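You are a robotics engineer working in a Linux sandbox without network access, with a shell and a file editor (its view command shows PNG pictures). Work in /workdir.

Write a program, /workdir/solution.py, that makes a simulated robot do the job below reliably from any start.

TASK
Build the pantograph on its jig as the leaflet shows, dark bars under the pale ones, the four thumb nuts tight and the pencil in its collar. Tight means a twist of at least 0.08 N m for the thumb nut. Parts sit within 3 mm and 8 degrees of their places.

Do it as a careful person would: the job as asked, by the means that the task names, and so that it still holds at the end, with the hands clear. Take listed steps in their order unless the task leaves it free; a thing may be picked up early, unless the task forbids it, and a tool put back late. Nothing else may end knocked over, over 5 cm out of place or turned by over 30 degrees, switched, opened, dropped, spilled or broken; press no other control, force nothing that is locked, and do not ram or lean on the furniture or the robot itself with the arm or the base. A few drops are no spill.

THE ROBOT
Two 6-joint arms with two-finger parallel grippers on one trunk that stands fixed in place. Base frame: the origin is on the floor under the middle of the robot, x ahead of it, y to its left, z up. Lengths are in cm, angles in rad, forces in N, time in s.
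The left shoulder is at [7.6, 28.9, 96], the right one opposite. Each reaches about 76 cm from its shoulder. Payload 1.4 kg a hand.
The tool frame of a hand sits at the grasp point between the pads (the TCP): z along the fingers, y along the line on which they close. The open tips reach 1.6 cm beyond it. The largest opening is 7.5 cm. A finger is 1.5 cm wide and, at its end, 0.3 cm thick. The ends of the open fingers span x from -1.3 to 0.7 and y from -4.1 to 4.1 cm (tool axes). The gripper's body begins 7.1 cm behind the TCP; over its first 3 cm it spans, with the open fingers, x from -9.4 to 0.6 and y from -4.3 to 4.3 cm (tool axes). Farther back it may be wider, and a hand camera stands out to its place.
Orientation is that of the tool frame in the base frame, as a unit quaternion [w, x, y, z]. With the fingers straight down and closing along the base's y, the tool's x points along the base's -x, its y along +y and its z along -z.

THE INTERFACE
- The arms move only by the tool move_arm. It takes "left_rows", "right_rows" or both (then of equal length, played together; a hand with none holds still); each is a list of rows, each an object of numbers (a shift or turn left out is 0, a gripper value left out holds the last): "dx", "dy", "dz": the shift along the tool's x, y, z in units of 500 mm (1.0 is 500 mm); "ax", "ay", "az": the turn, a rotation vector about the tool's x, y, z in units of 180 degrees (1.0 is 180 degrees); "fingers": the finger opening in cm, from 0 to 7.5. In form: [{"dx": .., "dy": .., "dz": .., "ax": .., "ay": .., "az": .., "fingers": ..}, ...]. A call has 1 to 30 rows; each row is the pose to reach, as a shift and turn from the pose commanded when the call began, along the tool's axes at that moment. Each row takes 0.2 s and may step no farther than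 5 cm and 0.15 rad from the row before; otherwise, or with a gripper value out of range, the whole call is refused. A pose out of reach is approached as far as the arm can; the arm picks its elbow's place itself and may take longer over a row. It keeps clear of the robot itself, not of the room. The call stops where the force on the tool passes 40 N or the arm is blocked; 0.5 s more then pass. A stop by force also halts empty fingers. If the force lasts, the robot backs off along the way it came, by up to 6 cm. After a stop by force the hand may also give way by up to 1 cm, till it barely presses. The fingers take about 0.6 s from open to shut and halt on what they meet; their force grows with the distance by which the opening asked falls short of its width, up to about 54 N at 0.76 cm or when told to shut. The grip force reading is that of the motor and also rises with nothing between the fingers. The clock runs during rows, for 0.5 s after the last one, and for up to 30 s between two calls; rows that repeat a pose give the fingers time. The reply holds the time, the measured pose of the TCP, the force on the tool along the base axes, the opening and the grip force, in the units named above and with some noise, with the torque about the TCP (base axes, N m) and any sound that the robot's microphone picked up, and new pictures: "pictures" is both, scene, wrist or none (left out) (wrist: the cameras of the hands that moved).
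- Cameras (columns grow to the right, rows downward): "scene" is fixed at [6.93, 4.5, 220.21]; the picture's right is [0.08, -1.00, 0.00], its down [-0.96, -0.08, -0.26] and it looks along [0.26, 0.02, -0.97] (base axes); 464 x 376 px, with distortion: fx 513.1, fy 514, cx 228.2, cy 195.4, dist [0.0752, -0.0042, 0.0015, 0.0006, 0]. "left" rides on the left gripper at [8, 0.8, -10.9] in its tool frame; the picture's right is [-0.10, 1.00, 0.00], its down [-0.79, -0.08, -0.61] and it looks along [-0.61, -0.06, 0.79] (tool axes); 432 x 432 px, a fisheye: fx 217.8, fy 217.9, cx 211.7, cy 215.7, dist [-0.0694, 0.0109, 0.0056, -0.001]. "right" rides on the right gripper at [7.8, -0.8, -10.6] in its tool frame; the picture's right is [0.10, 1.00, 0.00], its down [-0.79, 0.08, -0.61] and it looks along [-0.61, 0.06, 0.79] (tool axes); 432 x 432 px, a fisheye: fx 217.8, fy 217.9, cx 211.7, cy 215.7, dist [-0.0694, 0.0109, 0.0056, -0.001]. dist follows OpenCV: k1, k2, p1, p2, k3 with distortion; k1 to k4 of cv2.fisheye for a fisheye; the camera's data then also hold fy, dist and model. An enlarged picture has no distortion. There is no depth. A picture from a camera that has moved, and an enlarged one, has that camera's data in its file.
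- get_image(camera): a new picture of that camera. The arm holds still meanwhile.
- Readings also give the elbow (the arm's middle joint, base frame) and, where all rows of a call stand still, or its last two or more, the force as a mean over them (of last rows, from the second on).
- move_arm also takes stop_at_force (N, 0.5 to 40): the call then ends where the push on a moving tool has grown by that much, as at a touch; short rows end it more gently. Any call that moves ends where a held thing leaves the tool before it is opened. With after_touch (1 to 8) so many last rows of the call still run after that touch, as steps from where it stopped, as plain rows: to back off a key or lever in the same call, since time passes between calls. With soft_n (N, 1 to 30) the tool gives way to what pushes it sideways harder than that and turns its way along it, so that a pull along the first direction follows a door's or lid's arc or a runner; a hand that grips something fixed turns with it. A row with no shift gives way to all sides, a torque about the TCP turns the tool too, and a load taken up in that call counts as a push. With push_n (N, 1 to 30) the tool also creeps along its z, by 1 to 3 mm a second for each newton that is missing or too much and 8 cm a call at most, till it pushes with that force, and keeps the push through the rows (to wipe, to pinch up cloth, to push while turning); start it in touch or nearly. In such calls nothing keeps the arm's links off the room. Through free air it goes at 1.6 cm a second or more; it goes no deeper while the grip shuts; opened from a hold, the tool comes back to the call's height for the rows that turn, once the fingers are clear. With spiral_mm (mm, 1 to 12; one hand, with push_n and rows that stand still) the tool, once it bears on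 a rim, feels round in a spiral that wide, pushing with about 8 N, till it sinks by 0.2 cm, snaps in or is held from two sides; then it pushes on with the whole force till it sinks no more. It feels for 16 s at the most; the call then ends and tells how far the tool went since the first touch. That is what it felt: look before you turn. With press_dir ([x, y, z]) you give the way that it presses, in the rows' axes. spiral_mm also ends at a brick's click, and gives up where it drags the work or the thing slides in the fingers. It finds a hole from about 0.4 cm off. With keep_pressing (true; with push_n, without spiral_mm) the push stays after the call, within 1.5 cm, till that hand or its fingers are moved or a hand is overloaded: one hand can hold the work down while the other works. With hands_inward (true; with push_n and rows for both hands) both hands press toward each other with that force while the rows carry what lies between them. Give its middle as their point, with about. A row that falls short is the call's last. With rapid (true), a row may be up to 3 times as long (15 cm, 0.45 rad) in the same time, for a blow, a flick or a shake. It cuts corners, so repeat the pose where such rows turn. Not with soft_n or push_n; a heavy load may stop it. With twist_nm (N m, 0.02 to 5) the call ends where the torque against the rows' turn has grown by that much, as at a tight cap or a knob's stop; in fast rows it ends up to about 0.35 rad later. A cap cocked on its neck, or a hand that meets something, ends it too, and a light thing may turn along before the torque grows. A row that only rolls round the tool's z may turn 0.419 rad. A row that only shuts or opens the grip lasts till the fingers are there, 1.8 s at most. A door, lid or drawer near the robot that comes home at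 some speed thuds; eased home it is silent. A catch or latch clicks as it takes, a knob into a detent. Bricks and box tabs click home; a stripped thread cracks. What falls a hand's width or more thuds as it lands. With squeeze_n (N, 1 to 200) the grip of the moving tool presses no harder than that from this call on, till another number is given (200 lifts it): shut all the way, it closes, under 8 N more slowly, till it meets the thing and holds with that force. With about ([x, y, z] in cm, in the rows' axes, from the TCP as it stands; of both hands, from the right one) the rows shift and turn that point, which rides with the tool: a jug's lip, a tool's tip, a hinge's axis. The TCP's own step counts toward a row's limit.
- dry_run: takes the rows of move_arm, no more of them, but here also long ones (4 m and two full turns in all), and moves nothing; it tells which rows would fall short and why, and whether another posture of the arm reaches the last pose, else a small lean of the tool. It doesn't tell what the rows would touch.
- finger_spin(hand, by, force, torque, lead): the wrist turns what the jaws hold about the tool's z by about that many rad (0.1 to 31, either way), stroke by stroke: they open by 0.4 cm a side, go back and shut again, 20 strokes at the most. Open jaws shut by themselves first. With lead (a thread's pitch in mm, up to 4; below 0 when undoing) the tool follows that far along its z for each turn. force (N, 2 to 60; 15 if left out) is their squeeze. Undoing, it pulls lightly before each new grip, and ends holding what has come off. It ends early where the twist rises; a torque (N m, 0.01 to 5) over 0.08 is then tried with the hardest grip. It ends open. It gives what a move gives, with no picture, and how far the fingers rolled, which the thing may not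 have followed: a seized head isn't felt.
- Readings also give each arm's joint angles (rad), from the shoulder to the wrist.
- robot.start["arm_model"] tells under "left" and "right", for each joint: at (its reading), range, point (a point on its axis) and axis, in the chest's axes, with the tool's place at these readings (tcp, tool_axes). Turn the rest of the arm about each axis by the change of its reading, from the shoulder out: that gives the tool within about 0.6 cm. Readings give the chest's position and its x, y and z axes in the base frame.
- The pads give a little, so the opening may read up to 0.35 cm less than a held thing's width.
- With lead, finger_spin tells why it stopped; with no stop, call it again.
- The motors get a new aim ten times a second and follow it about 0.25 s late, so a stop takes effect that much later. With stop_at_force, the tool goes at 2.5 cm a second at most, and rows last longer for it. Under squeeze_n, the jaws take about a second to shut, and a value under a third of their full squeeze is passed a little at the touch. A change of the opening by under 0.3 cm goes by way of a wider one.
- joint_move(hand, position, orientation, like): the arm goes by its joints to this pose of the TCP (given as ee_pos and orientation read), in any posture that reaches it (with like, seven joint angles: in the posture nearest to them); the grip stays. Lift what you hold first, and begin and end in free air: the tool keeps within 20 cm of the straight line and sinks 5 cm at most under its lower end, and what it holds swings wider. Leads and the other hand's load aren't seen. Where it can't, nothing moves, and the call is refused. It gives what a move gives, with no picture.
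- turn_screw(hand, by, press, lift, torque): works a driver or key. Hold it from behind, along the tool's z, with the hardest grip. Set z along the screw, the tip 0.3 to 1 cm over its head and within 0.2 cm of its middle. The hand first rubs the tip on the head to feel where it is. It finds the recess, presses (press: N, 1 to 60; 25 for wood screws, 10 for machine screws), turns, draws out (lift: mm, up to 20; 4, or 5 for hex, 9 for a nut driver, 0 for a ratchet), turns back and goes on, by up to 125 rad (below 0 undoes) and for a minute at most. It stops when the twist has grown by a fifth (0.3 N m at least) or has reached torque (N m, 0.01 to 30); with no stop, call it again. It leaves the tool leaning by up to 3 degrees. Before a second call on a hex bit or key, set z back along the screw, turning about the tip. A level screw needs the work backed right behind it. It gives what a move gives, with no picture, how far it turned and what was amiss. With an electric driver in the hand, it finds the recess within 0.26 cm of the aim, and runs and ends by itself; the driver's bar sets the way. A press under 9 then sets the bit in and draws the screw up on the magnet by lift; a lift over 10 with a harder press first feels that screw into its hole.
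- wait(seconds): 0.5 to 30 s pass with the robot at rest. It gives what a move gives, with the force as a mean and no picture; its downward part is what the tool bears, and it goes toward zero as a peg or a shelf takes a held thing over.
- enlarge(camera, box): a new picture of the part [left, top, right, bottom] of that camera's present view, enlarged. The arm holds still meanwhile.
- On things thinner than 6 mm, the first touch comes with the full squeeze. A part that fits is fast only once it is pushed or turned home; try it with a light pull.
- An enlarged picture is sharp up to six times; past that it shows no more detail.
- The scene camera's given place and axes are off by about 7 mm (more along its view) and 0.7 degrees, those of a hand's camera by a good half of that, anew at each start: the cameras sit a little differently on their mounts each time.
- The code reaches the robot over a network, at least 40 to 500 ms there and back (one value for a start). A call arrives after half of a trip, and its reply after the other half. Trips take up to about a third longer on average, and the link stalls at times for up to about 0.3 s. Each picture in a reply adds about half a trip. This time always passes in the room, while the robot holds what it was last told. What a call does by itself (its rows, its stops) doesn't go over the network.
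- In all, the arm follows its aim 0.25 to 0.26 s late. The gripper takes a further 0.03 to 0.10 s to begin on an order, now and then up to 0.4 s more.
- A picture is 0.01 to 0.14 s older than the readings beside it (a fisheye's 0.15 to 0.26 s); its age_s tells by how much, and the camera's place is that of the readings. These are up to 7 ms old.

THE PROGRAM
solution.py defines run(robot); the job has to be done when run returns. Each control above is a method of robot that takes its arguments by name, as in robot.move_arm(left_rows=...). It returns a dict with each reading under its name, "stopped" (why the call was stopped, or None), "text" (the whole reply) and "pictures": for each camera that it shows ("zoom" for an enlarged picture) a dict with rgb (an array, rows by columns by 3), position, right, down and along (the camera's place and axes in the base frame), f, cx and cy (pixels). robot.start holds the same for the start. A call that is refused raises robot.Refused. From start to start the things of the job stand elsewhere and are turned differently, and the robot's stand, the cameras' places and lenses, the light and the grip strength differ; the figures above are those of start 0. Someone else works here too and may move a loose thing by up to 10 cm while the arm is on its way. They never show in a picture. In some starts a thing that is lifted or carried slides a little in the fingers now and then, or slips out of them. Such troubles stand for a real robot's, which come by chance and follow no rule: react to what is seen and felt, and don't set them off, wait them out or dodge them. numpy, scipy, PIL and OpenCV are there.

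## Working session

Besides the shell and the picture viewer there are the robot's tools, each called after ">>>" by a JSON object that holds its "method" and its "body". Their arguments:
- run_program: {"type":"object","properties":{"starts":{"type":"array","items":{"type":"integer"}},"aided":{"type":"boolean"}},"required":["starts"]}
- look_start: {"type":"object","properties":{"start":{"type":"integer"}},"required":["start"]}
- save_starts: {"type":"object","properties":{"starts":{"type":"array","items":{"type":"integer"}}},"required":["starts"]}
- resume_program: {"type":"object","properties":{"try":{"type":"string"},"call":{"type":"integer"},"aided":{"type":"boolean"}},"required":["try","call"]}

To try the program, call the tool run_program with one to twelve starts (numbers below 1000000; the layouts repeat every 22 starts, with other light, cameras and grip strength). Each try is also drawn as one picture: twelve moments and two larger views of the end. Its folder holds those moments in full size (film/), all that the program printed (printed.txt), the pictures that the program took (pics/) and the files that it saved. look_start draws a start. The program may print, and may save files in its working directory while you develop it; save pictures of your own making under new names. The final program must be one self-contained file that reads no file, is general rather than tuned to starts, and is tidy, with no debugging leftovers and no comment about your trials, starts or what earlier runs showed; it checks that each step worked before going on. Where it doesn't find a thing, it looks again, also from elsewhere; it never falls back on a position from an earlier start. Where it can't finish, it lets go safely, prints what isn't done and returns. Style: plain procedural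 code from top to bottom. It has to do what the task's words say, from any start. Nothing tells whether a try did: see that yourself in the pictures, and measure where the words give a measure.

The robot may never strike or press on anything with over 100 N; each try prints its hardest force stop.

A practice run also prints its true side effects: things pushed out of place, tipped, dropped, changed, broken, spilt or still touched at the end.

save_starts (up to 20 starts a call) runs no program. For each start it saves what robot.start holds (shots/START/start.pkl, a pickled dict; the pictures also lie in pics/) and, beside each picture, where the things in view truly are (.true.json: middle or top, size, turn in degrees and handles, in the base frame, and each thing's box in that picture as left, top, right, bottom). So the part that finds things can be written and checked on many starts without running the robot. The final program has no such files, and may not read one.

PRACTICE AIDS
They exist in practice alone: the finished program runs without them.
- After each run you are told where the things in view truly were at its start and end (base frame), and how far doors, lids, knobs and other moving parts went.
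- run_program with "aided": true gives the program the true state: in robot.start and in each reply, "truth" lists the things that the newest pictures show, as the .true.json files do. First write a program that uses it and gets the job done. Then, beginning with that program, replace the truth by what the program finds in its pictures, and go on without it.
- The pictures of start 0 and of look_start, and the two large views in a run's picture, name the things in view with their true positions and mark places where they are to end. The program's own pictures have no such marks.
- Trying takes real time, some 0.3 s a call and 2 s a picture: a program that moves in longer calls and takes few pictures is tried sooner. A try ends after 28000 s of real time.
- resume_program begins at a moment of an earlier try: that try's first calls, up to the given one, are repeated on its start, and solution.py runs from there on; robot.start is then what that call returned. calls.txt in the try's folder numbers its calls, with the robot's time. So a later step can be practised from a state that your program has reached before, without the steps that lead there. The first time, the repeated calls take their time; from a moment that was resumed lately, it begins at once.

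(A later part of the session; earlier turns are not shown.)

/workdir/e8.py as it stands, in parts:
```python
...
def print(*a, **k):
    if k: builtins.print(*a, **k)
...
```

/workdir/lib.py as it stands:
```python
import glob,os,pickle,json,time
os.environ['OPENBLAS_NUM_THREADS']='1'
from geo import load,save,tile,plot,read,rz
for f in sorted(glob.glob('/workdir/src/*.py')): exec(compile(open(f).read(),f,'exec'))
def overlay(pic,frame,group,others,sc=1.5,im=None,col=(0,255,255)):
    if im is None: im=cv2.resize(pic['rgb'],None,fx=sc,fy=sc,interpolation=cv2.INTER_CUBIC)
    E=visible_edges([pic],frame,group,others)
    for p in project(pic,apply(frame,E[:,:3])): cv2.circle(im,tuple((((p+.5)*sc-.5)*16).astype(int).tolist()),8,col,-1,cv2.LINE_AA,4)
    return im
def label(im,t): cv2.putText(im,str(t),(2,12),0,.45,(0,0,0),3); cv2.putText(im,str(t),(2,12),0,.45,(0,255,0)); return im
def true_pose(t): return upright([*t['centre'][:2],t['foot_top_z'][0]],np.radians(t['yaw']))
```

```bash
cd /workdir; cat t63.py; python3 t63.py 034; cat t64.py | head -30; cat t65.py | head -30; ls runs/034_start274 runs/034_start274/film; grep -v -E "s (move_arm|get_image|enlarge)$" runs/034_start274/calls.txt | head -30; echo; grep -v -E "s (move_arm|get_image|enlarge)$" runs/034_start270/calls.txt | head -30
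```

```text
# the last overlook of tidy runs: do the bars pass the check?
from lib import *
import sys,re
from multiprocessing import Pool
def go(run):
    fs=sorted((int(os.path.basename(f).split('_')[0]),f) for f in glob.glob(f'runs/{run}/pics/*.png'))
    k=max(i for i,(n,f) in enumerate(fs) if 'zoom' not in f and sum('zoom' in g for _,g in fs[i+1:i+5])==4)
    hand=fs[k][1].split('_')[-1][:-4]; pics=[load(f) for _,f in fs[k:k+2]]
    class R: start=pickle.load(open('shots/0/start.pkl','rb'))
    begin(R); C=given_camera(pics[0]); T=C@inv(things[hand+' camera']['pose'])
    arms[hand]['joints']=unchain(inv(arms[hand]['base'])@T); arms[hand]['opening']=7.5
    cell['pictures'][hand,None]=pics[0]
    G=identify.__globals__; G['pictures_of']=lambda h,n:pics
    P=patches(hand,'jig')
    out=run
    for i,step in enumerate(STEPS):
        name=step[0] if step[0] in BARS else f'{step[0]} {i}'
        put(name,step[0],'jig',raised(seat_of(*step),-.6*(step[0]=='nut')),spread(0.06, 0.06, 0.03, 0.5, 0.2, 0.3)*.3); cell['mounted'][step]=name
    if not any(identify(hand,'jig','jig',p,y) for p,y in P): return run+' no jig',pics[1]['rgb']
    look_at(hand,'jig')
    for step in STEPS[4:8]:
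        name=step[0]; m=[match(hand,name,pics,stray(name)*s*s)[0] for s in (0,1,4)]
        met,l=match(hand,name,pics,spread(.1,.6,.05,.5,.5,6)); seen=look_at(hand,name)
        out+=f' | {np.round(m,2)} {int(seen)} {off_seat(name,step[1])[0]:.2f} w {met:.2f} {np.degrees(l[2][5]):.0f}'
    return out,pics[1]['rgb']
if __name__=='__main__':
    runs=[os.path.basename(r) for p in sys.argv[1:] for r in sorted(glob.glob(f'runs/{p}*'))]
    A=Pool(2).map(go,runs,1)
    for a in A: print(a[0])
    save('tmp/a.png',tile([label(cv2.resize(a[1],(400,400)),r) for a,r in zip(A,runs)],4))
034_start264 | [0.62 0.62 0.62] 1 0.07 w 0.62 -0 | [0.51 0.51 0.52] 1 0.02 w 0.51 0 | [0.59 0.6  0.62] 1 0.01 w 0.59 -0 | [0.47 0.49 0.55] 1 0.07 w 0.48 -0
034_start266 | [0.64 0.64 0.64] 1 0.04 w 0.64 -0 | [0.36 0.37 0.38] 1 0.05 w 0.36 -1 | [0.47 0.5  0.5 ] 1 0.02 w 0.48 0 | [0.41 0.45 0.55] 1 0.03 w 0.42 -0
034_start268 | [0.65 0.65 0.65] 1 0.05 w 0.65 -0 | [0.54 0.56 0.55] 1 0.03 w 0.55 -0 | [0.63 0.64 0.65] 1 0.01 w 0.63 -0 | [0.53 0.55 0.58] 1 0.05 w 0.54 -0
034_start270 | [0.64 0.65 0.65] 1 0.06 w 0.65 -0 | [0.56 0.57 0.57] 1 0.01 w 0.56 -0 | [0.65 0.65 0.63] 1 0.01 w 0.65 0 | [0.5  0.51 0.56] 1 0.06 w 0.50 -0
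034_start272 no jig
034_start274 | [0.12 0.16 0.16] 0 0.00 w 0.15 -2 | [0. 0. 0.] 0 0.00 w 0.00 -0 | [0.1  0.17 0.25] 0 0.00 w 0.18 -4 | [0.12 0.23 0.23] 0 0.00 w 0.21 4
034_start276 | [0.47 0.47 0.48] 1 0.02 w 0.47 0 | [0.6  0.61 0.61] 1 0.04 w 0.61 -1 | [0.39 0.41 0.49] 1 0.01 w 0.40 0 | [0.39 0.39 0.39] 1 0.05 w 0.39 -0
034_start278 | [0.66 0.66 0.66] 1 0.04 w 0.66 -0 | [0.56 0.57 0.56] 1 0.02 w 0.56 0 | [0.63 0.64 0.66] 1 0.01 w 0.64 -0 | [0.53 0.55 0.59] 1 0.08 w 0.54 -0
034_start279 | [0.66 0.67 0.67] 1 0.04 w 0.67 0 | [0.37 0.38 0.31] 1 0.02 w 0.37 -0 | [0.57 0.65 0.72] 1 0.02 w 0.58 0 | [0.58 0.6  0.62] 1 0.05 w 0.59 -0
034_start280 | [0.66 0.67 0.67] 1 0.04 w 0.66 0 | [0.54 0.55 0.56] 1 0.01 w 0.54 -0 | [0.52 0.52 0.72] 1 0.09 w 0.51 -0 | [0.5  0.51 0.53] 1 0.04 w 0.50 -0
034_start282 | [0.65 0.65 0.65] 1 0.05 w 0.65 -0 | [0.53 0.54 0.54] 1 0.01 w 0.53 -0 | [0.67 0.66 0.67] 1 0.02 w 0.67 -0 | [0.5  0.51 0.56] 1 0.08 w 0.51 -0
034_start284 | [0.66 0.67 0.67] 1 0.02 w 0.67 0 | [0.33 0.33 0.35] 0 0.00 w 0.33 0 | [0.52 0.56 0.63] 1 0.01 w 0.53 -0 | [0.46 0.5  0.62] 1 0.12 w 0.47 0
from t63 import *
for r in ('028_start242','028_start254'):
    go(r); hand=[k[0] for k in cell['pictures']][0]
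    print(hand,where(hand+' camera')[:3,3],cell['pictures'][hand,None]['position']); P=patches(hand,'jig'); print(P)
    for p,y in P:
        for T,d,h in guesses('jig',where(hand+' camera')[:3,3],p,y):
            suppose(hand,'jig','jig',T,d); print(match(hand,'jig',identify.__globals__['pictures_of'](hand,'jig'))[0])
from t8 import *
def go(i):
    setup(i); a=[]; b=[]
    def sp(name,step):
        try: h,t,x,y=stroke_plan(name,cell['mounted']['post',step[1]]); return f"{h[0]}{np.degrees(t):.0f},{np.degrees(x-y):.0f}"
        except Mishap: return 'none'
    for step in STEPS[:12]:
        loose=[n for n,t in things.items() if t['kind']==step[0] and t['carrier'] is None]
        name=loose[0] if loose else step[0]+str(step[1]); put(name,step[0],'jig',seat_of(*step),np.eye(6)*1e-6); cell['mounted'][step]=name
        if step[0]=='nut': a.append(sp(name,step)); things[name]['pose']=raised(things[name]['pose'],-.15); things[name]['screwed']='caught'
        if i==0 and step[0]=='nut': print([s[1][0] for s in undone()])
    for step in NUTS: b.append(sp(cell['mounted'][step],step))
    print(i,a,'same' if a==b else b,flush=True)
Pool(2).map(go,range(22),1)
runs/034_start274:
calls.txt
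film
film.png
pics
printed.txt
solution.py

runs/034_start274/film:
00_0s.png
01_80s.png
02_199s.png
03_401s.png
04_690s.png
05_1055s.png
06_1451s.png
07_2213s.png
08_2583s.png
09_3022s.png
10_3720s.png
11_4312s.png
1 0.8 s joint_move
3 3.9 s joint_move
228 352.0 s joint_move

1 0.8 s joint_move
3 4.8 s joint_move
768 1272.7 s joint_move
781 1297.1 s joint_move
855 1447.9 s joint_move
976 1732.2 s joint_move
989 1751.7 s joint_move
1046 1885.8 s joint_move
1068 1918.5 s joint_move
1080 1933.8 s joint_move
```

View /workdir/tmp/a.png

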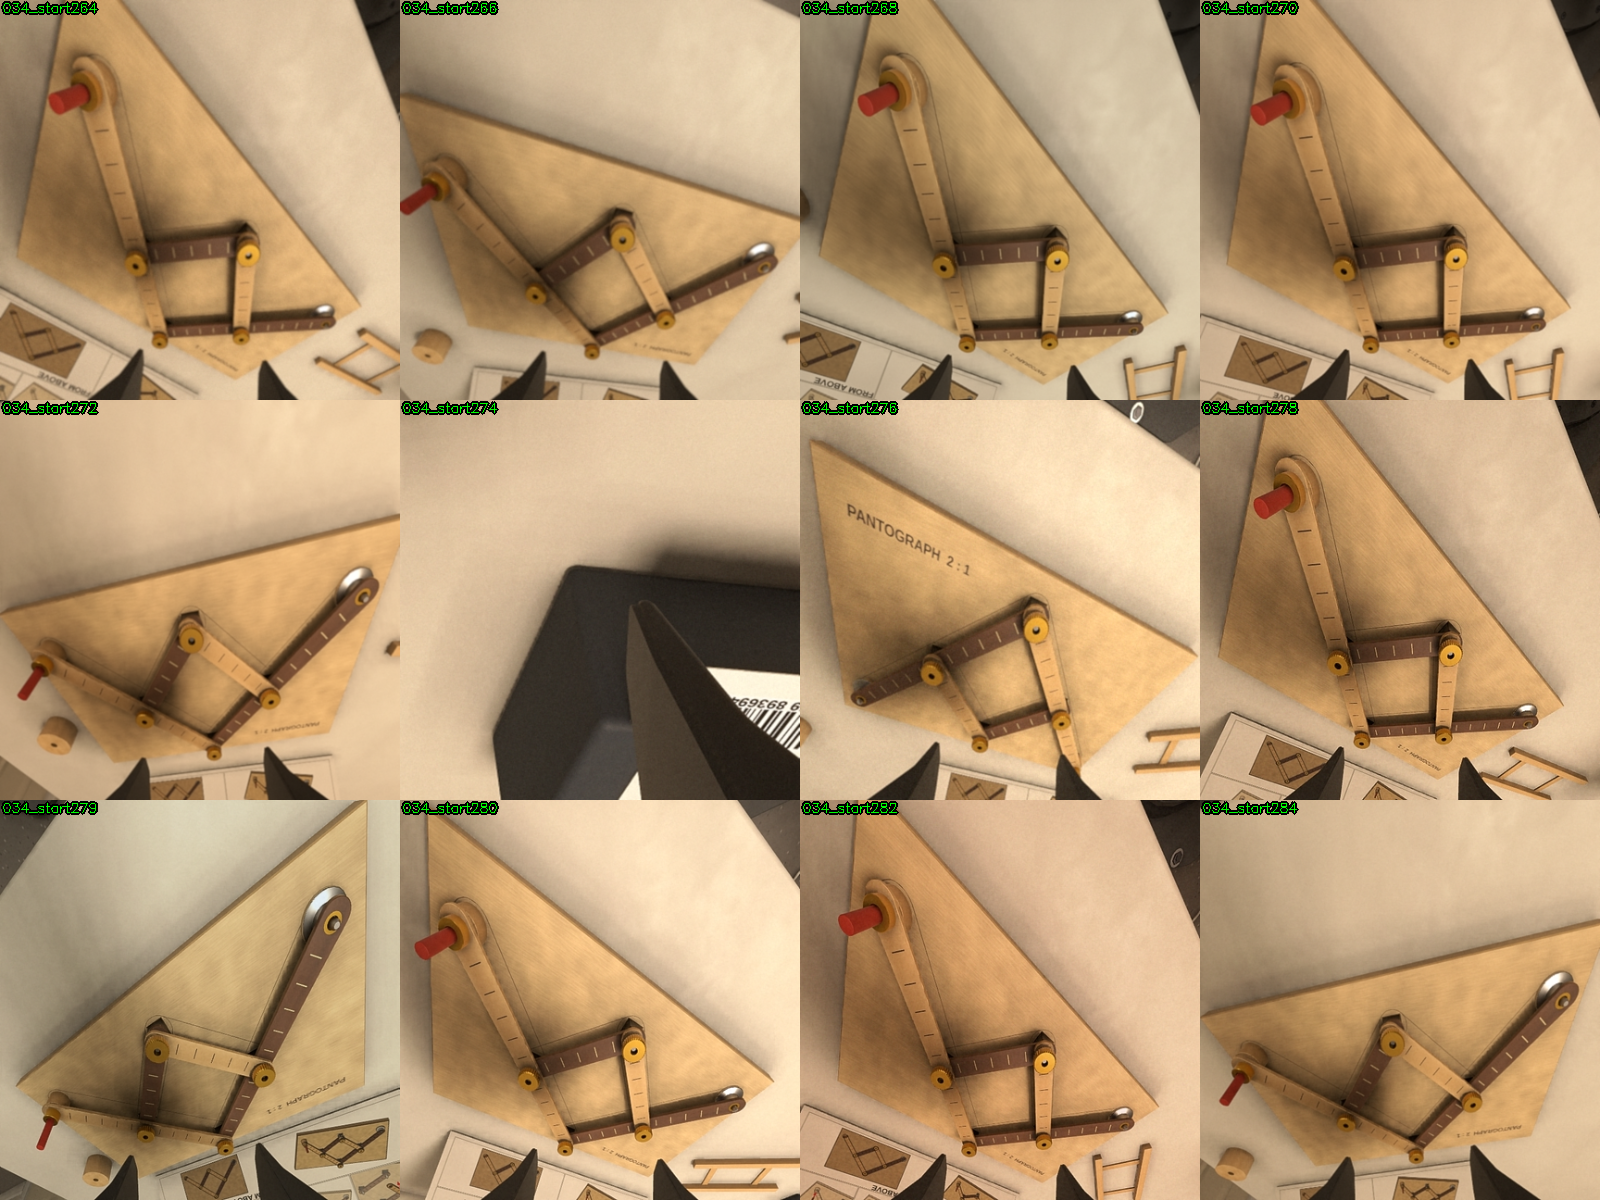

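View /workdir/runs/034_start274/film.png

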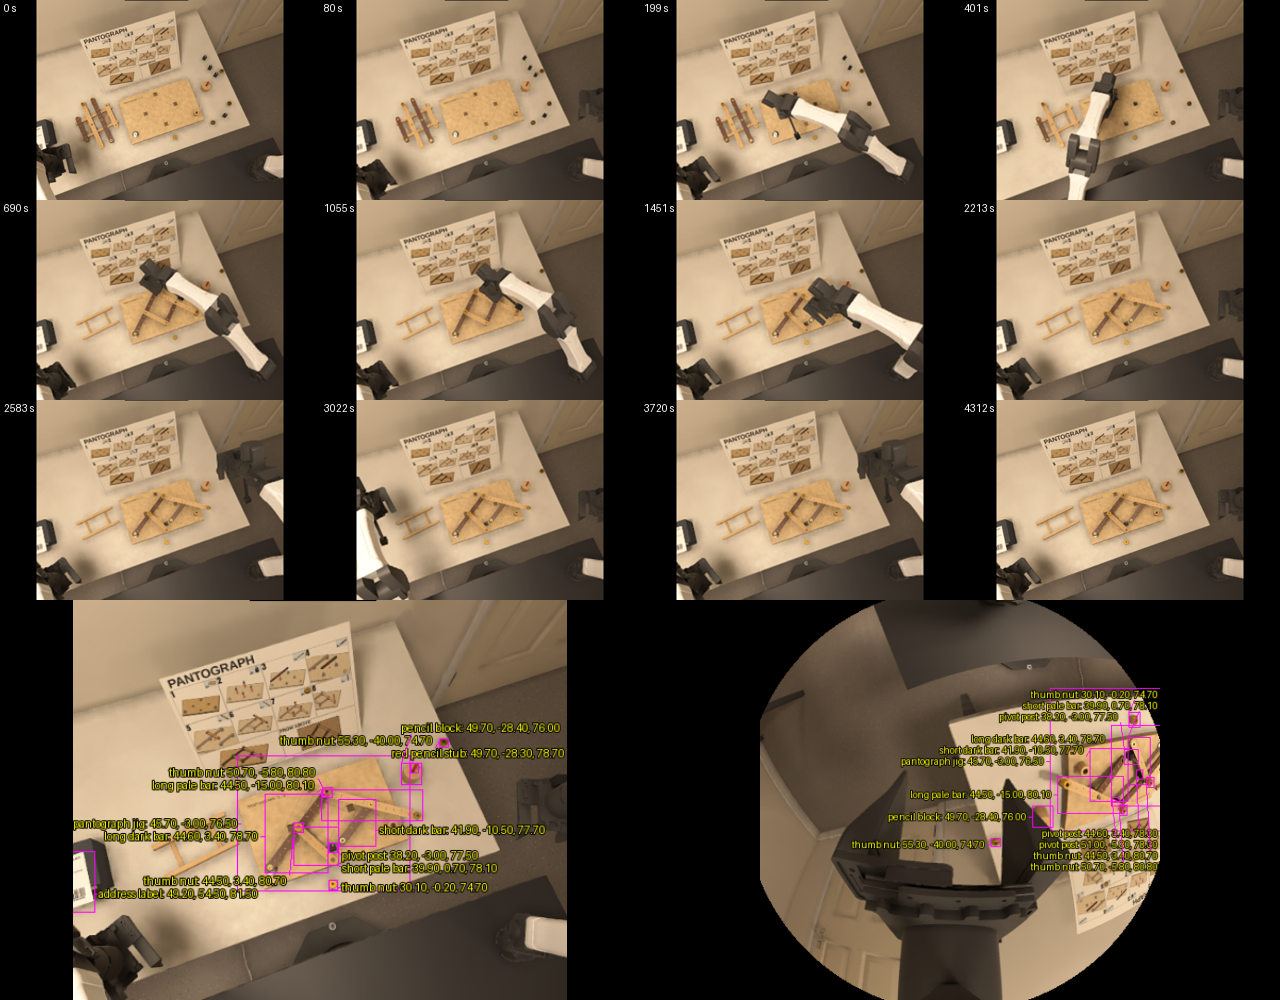

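```bash
cd /workdir; cat runs/034_start274/pics/$(ls runs/034_start274/pics | grep json | sed -n 400p) | head -c 600; echo; awk '$2>1050 && $2<1460' runs/034_start274/calls.txt | sed -n '1p;$p'; python3 - <<'EOF'
import glob,os
for run,ts in (('274',(330,375,1055,1150,1250,1350,1451)),('270',(1860,1885,1918,1933,1994))):
    fs=sorted((int(os.path.basename(f).split('_')[0]),f) for f in glob.glob(f'runs/034_start{run}/pics/*.png'))
    fs=[f for f in fs if f[0]>0]
    cs=[float(l.split()[1]) for l in open(f'runs/034_start{run}/calls.txt') if l.split()[-1] in('get_image','enlarge')]
    print(run,len(fs),len(cs),[(t,fs[min(sum(c<t for c in cs),len(fs)-1)][0]) for t in ts])
EOF
```

```text
{"position": [33.69, 27.05, 103.17], "right": [0.1842, 0.9794, 0.0826], "down": [0.1291, -0.1075, 0.9858], "along": [0.9743, -0.171, -0.1462], "f": 217.8, "cx": 211.7, "cy": 215.7, "fy": 217.9, "dist": [-0.0694, 0.0109, 0.0056, -0.001], "model": "fisheye", "age_s": 0.212}
659 1051.9 s move_arm
898 1456.5 s move_arm
274 1277 1277 [(330, 249), (375, 279), (1055, 722), (1150, 786), (1250, 840), (1350, 900), (1451, 960)]
270 422 422 [(1860, 1115), (1885, 1115), (1918, 1137), (1933, 1149), (1994, 1191)]
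```

```bash
cd /workdir && cmp solution.py tmp/final_c.py && echo same && wc -l solution.py && ls; cat mo.py; ls -d */034* 2>/dev/null
```

```text
same
1999 solution.py
calls.py
dev_tail.py
e1.py
e10.py
e11.py
e2.py
e3.py
e4.py
e5.py
e6.py
e7.py
e8.py
e9.py
ed.py
exp_head.py
fin.py
geo.py
lib.py
meas.py
mk.sh
mo.py
mont.py
ov.py
p1.py
pics
rp.py
runs
shots
smoke.py
solution.py
src
start0
sy.sh
t1.py
t10.py
t11.py
t12.py
t13.py
t13b.py
t13c.py
t14.py
t15.py
t16.py
t17.py
t18.py
t19.py
t2.py
t20.py
t21.py
t22.py
t23.py
t24.py
t25.py
t26.py
t27.py
t28.py
t29.py
t3.py
t30.py
t31.py
t32.py
t33.py
t34.py
t35.py
t36.py
t37.py
t38.py
t39.py
t4.py
t40.py
t41.py
t42.py
t43.py
t44.py
t45.py
t46.py
t47.py
t48.py
t49.py
t5.py
t50.py
t51.py
t52.py
t53.py
t54.py
t55.py
t56.py
t57.py
t58.py
t6.py
t60.py
t61.py
t62.py
t63.py
t64.py
t65.py
t66.py
t67.py
t68.py
t69.py
t7.py
t70.py
t71.py
t72.py
t8.py
t9.py
tmp
import sys,glob,os,re,cv2,numpy as np
run,a,b=sys.argv[1],int(sys.argv[2]),int(sys.argv[3]); pat=sys.argv[4] if len(sys.argv)>4 else ''; S=int(sys.argv[5]) if len(sys.argv)>5 else 160; C=int(sys.argv[6]) if len(sys.argv)>6 else 9
fs=[(int(os.path.basename(f).split('_')[0]),f) for f in glob.glob(f'runs/{run}/pics/*.png') if re.search(pat,os.path.basename(f))]
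fs=sorted(x for x in fs if a<=x[0]<=b); ims=[]
for n,f in fs:
    im=cv2.resize(cv2.imread(f),(S,S),interpolation=cv2.INTER_AREA); cv2.putText(im,str(n),(2,14),0,0.5,(0,255,255),1); ims.append(im)
while len(ims)%C: ims.append(np.zeros((S,S,3),np.uint8))
cv2.imwrite('tmp/a.png',np.vstack([np.hstack(ims[i:i+C]) for i in range(0,len(ims),C)])); print(len(fs))
runs/034_start264
runs/034_start266
runs/034_start268
runs/034_start270
runs/034_start272
runs/034_start274
runs/034_start276
runs/034_start278
runs/034_start279
runs/034_start280
runs/034_start282
runs/034_start284
```

```bash
cd /workdir && cat runs/034_start274/printed.txt | head -60; echo ----; cat runs/034_start270/printed.txt | head -40; echo ----; grep -n -i "left the tool" runs/034_start*/calls.txt | cut -c1-260; python3 mo.py 034_start274 722 960 zoom 220 8
```

```text
Trouble: stopped in row 8 (left hand): the held thing left the tool
Trouble: nut 3 doesn't go in
Trouble: nut 0 isn't in its seat
Trouble: long pale bar isn't in its seat
Trouble: nut 2 isn't in its seat
Trouble: short pale bar isn't in its seat
Trouble: short pale bar isn't where it was
Trouble: long dark bar isn't in its seat
Trouble: post 3 isn't in its seat
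Trouble: post 2 isn't in its seat
Trouble: short dark bar isn't in its seat
Trouble: no post is to be seen
Trouble: post 0 isn't in its seat
Trouble: no post is to be seen
Trouble: no post is to be seen
Trouble: no post is to be seen
Trouble: no post is to be seen
Trouble: no post is to be seen
Trouble: no post is to be seen
Trouble: no post is to be seen
Trouble: no post is to be seen
Trouble: no post is to be seen
Trouble: no post is to be seen
Not done: post at apex
Not done: post at left
Not done: post at right
Not done: long dark bar at anchor and left and apex
Not done: short dark bar at base and right
Not done: short pale bar at left and base
Not done: long pale bar at apex and right and ring
Not done: nut at apex
Not done: nut at left
Not done: nut at right
Not done: nut at base
Not done: pencil at ring
----
Trouble: nut 0 isn't between the fingers
Trouble: stopped in row 2 (right hand): the held thing left the tool
Trouble: stopped in row 1 (right hand): the held thing left the tool
----
59
```

View /workdir/tmp/a.png

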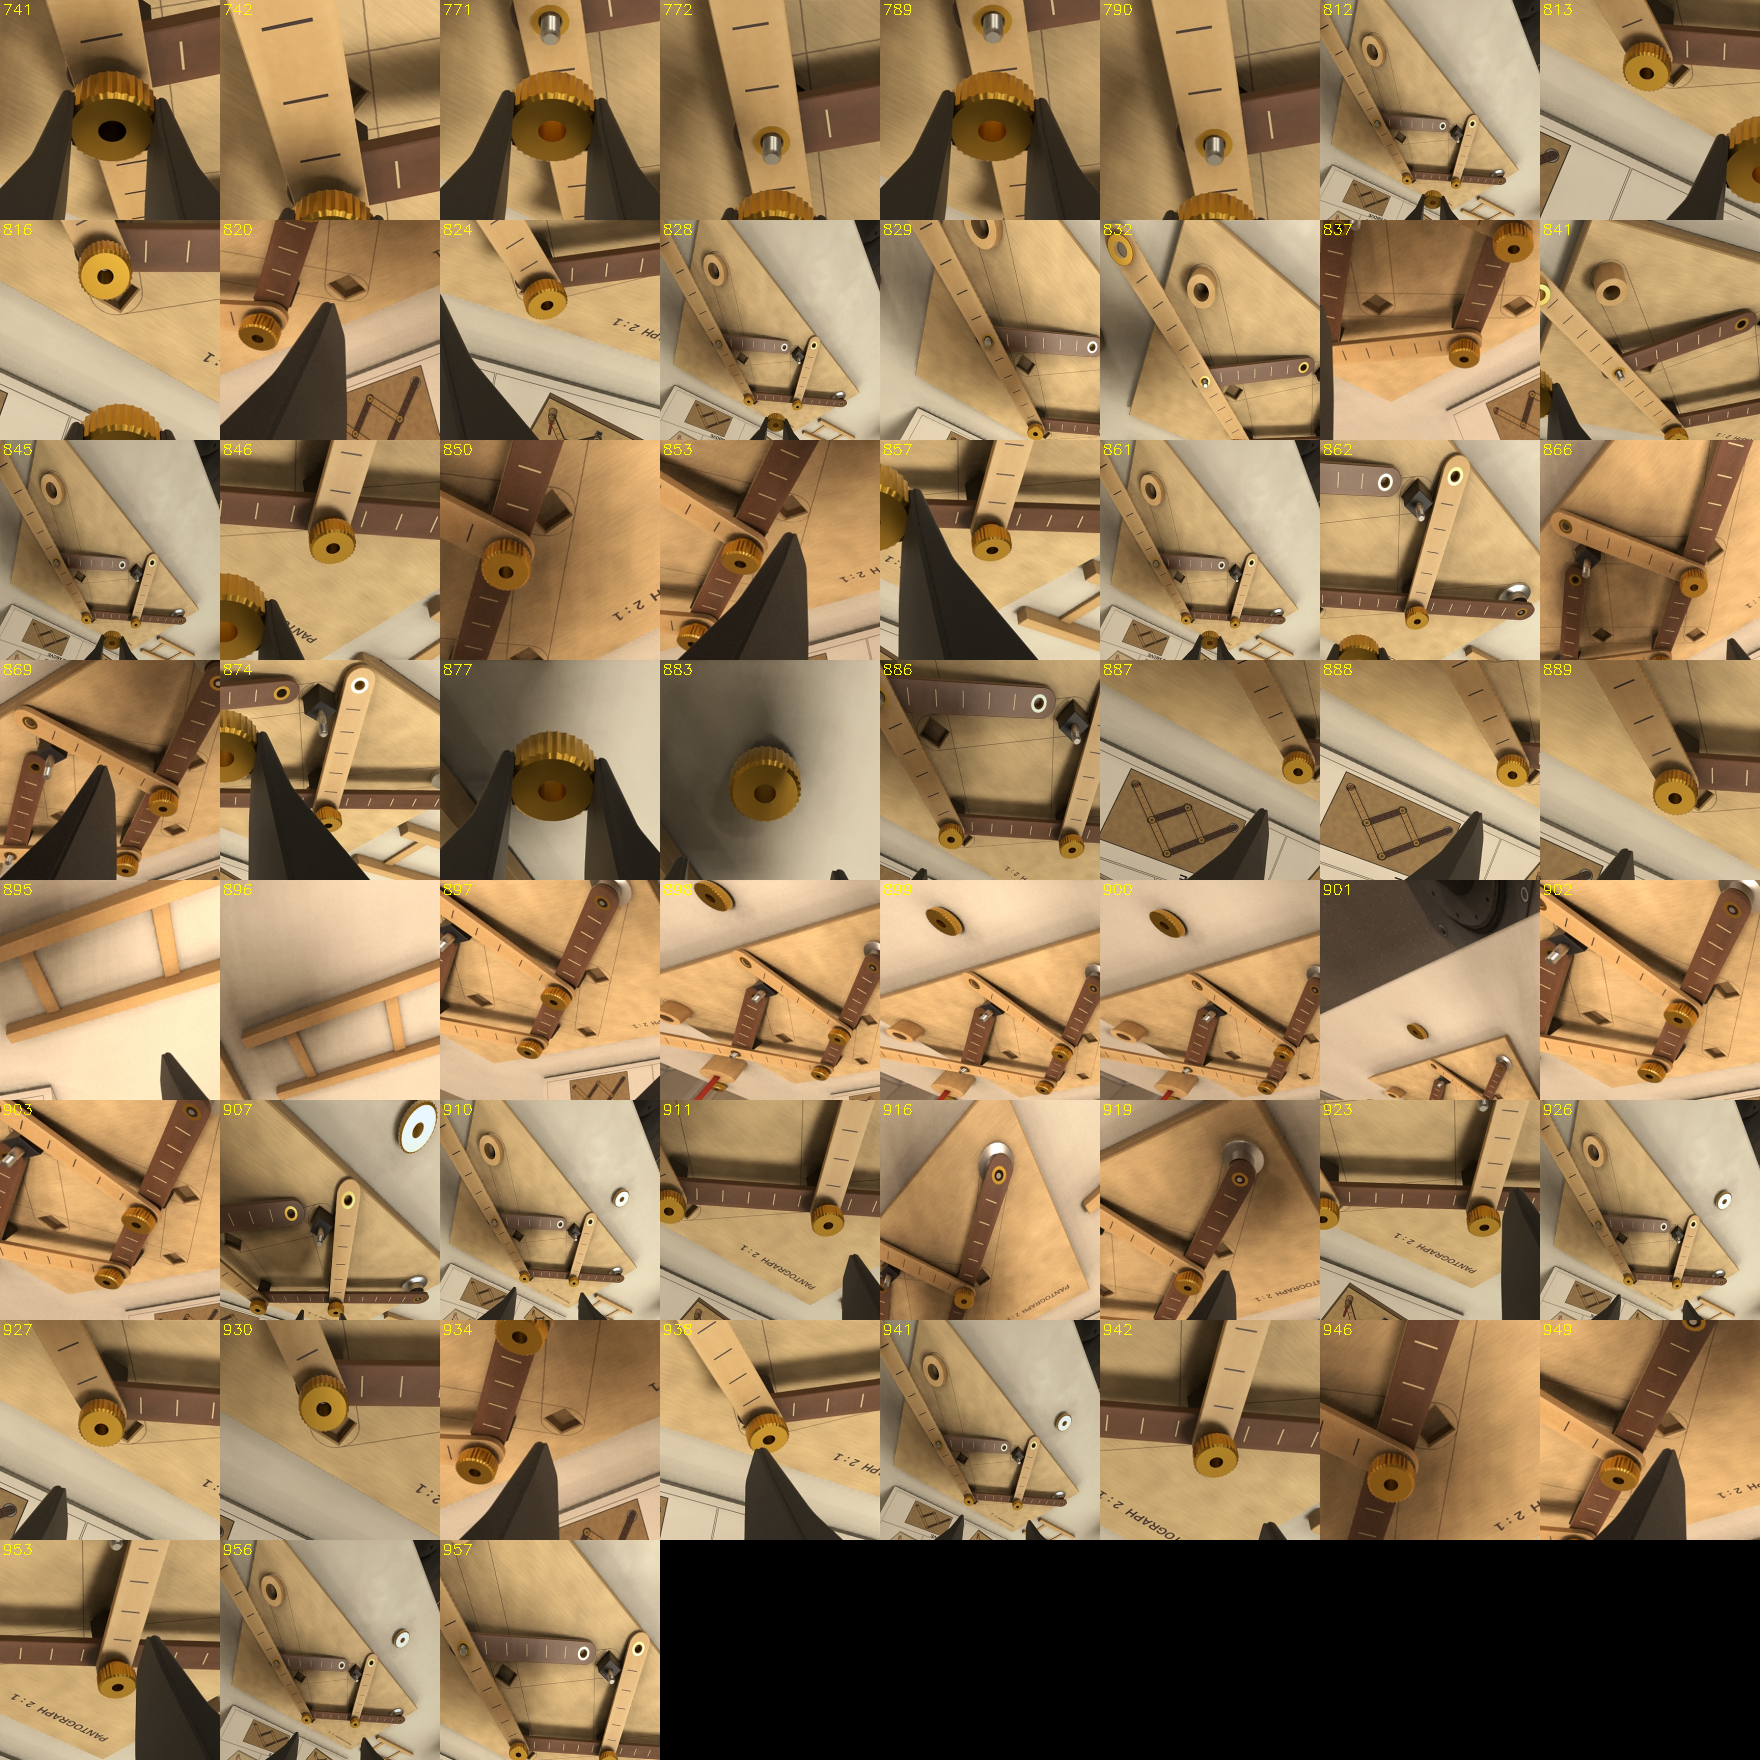

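```bash
cd /workdir && python3 mo.py 034_start274 660 745 "" 220 8 && cp tmp/a.png tmp/a274a.png; python3 mo.py 034_start274 240 285 "" 220 8 && cp tmp/a.png tmp/a274b.png; python3 mo.py 034_start270 1040 1195 "" 180 10 && cp tmp/a.png tmp/a270.png; sed -n 700,745p runs/034_start274/calls.txt | cut -c1-240
```

```text
31
24
52
700 1114.5 s move_arm
701 1116.2 s move_arm
702 1117.9 s move_arm
703 1119.5 s move_arm
704 1121.2 s move_arm
705 1121.5 s get_image
706 1123.9 s move_arm
707 1125.9 s move_arm
708 1130.4 s move_arm
709 1130.8 s get_image
710 1134.1 s move_arm
711 1134.5 s get_image
712 1135.0 s enlarge
713 1135.2 s enlarge
714 1137.2 s move_arm
715 1139.0 s move_arm
716 1139.4 s get_image
717 1141.3 s move_arm
718 1143.0 s move_arm
719 1144.6 s move_arm
720 1145.0 s get_image
721 1146.9 s move_arm
722 1147.3 s get_image
723 1149.6 s move_arm
724 1151.6 s move_arm
725 1153.7 s move_arm
726 1158.1 s move_arm
727 1158.5 s get_image
728 1161.8 s move_arm
729 1162.2 s get_image
730 1162.6 s enlarge
731 1162.9 s enlarge
732 1164.8 s move_arm
733 1166.7 s move_arm
734 1167.0 s get_image
735 1169.0 s move_arm
736 1170.6 s move_arm
737 1172.3 s move_arm
738 1173.9 s move_arm
739 1175.6 s move_arm
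740 1175.9 s get_image
741 1177.8 s move_arm
742 1178.2 s get_image
743 1180.5 s move_arm
744 1182.6 s move_arm
745 1187.1 s move_arm
```

View /workdir/tmp/a274a.png

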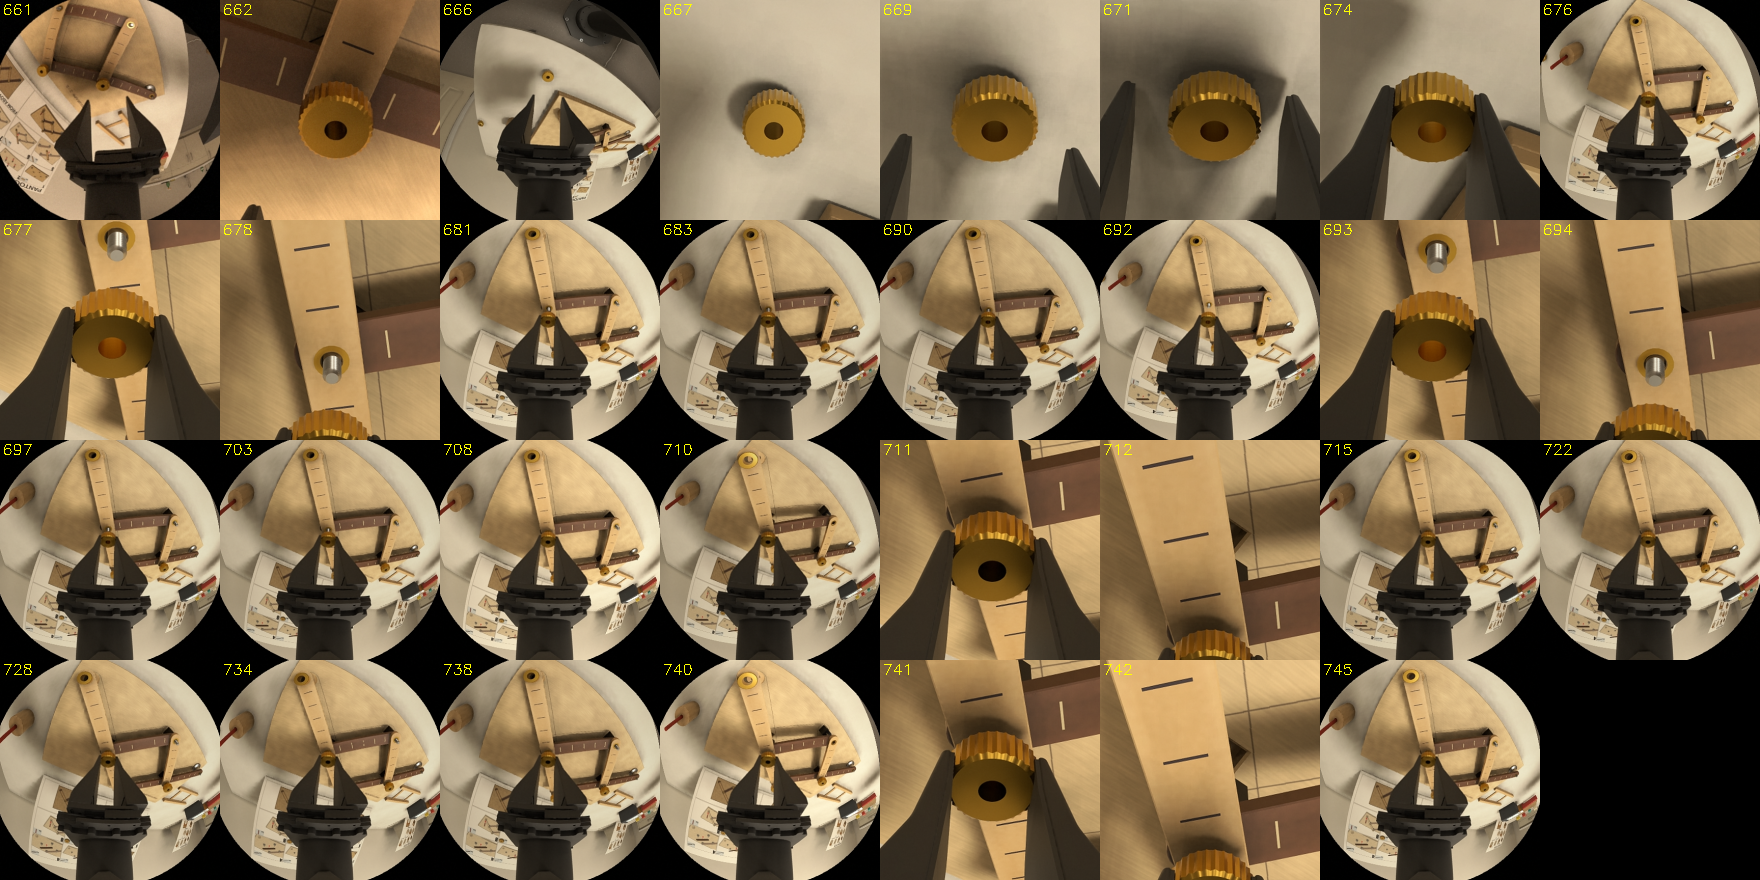

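View /workdir/tmp/a274b.png

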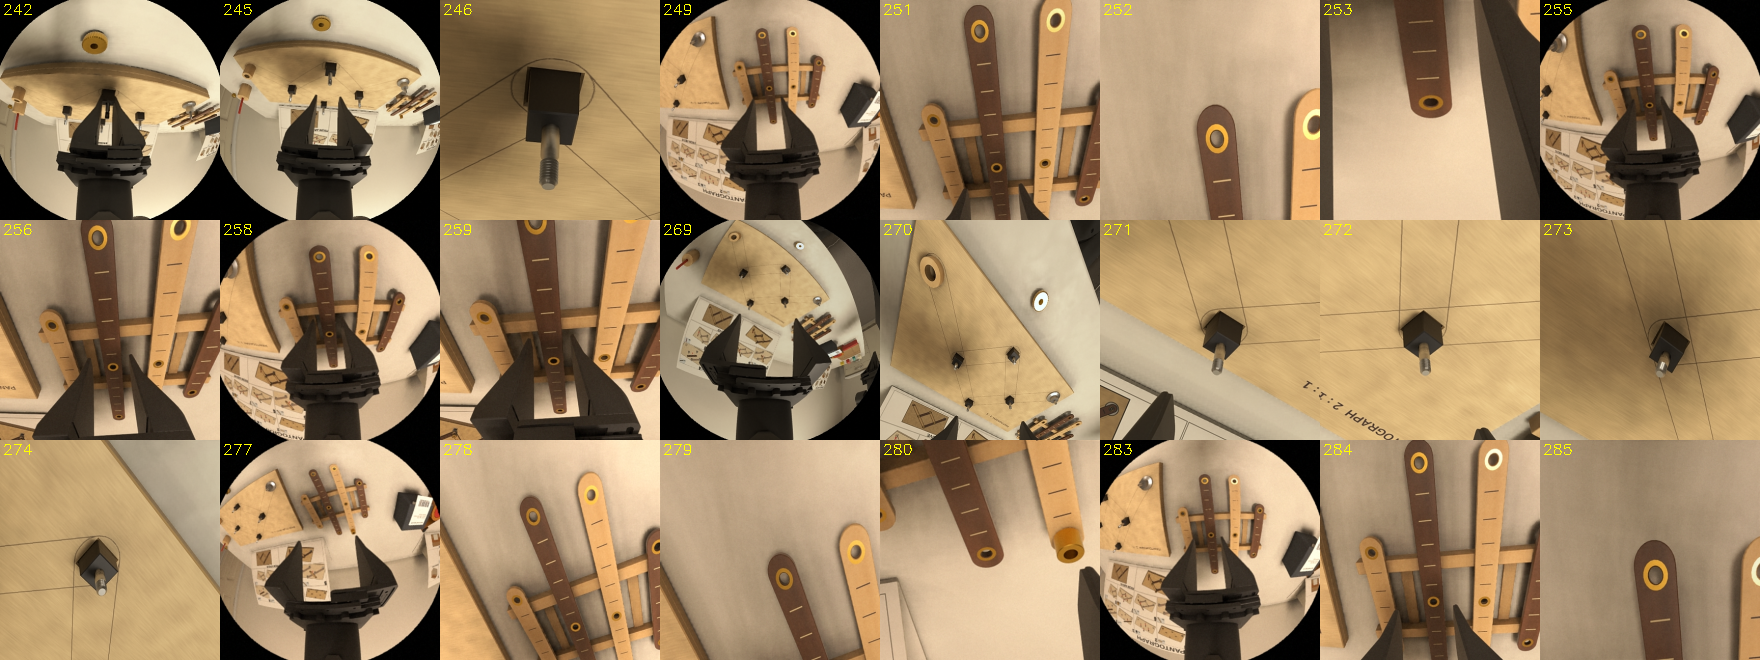

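View /workdir/tmp/a270.png

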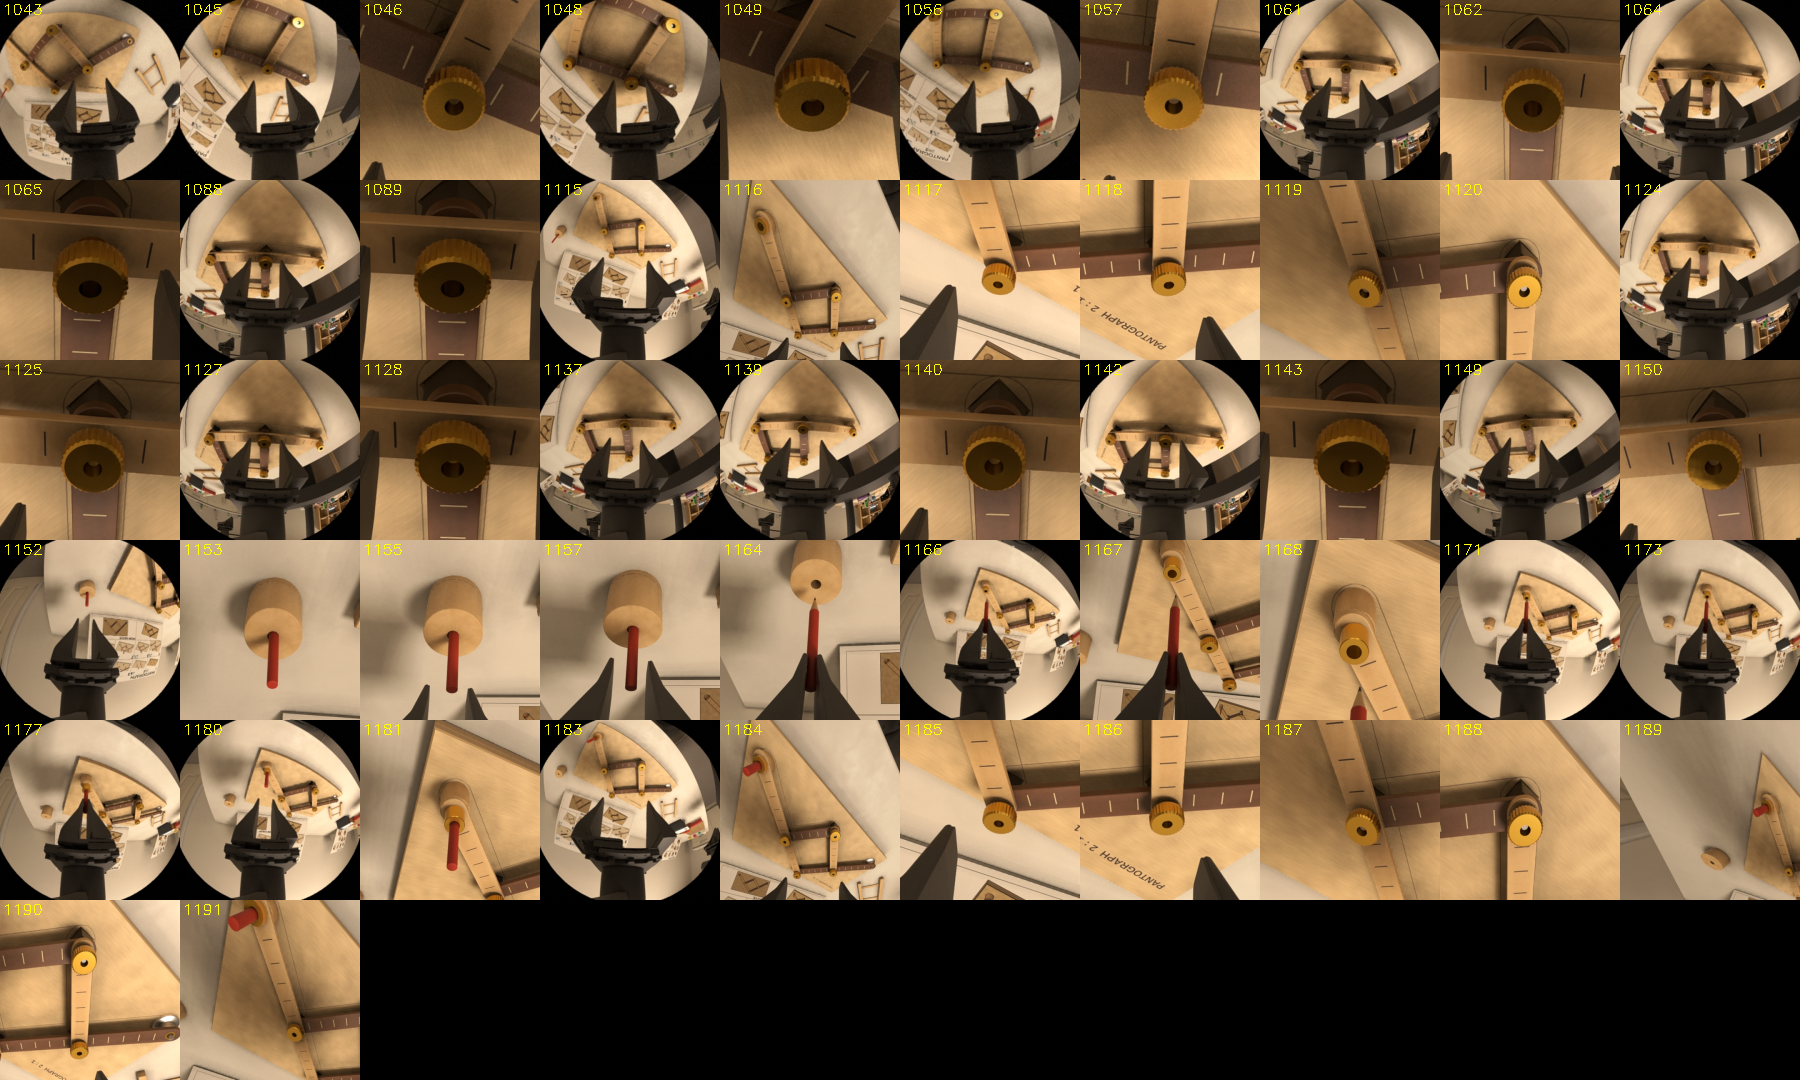

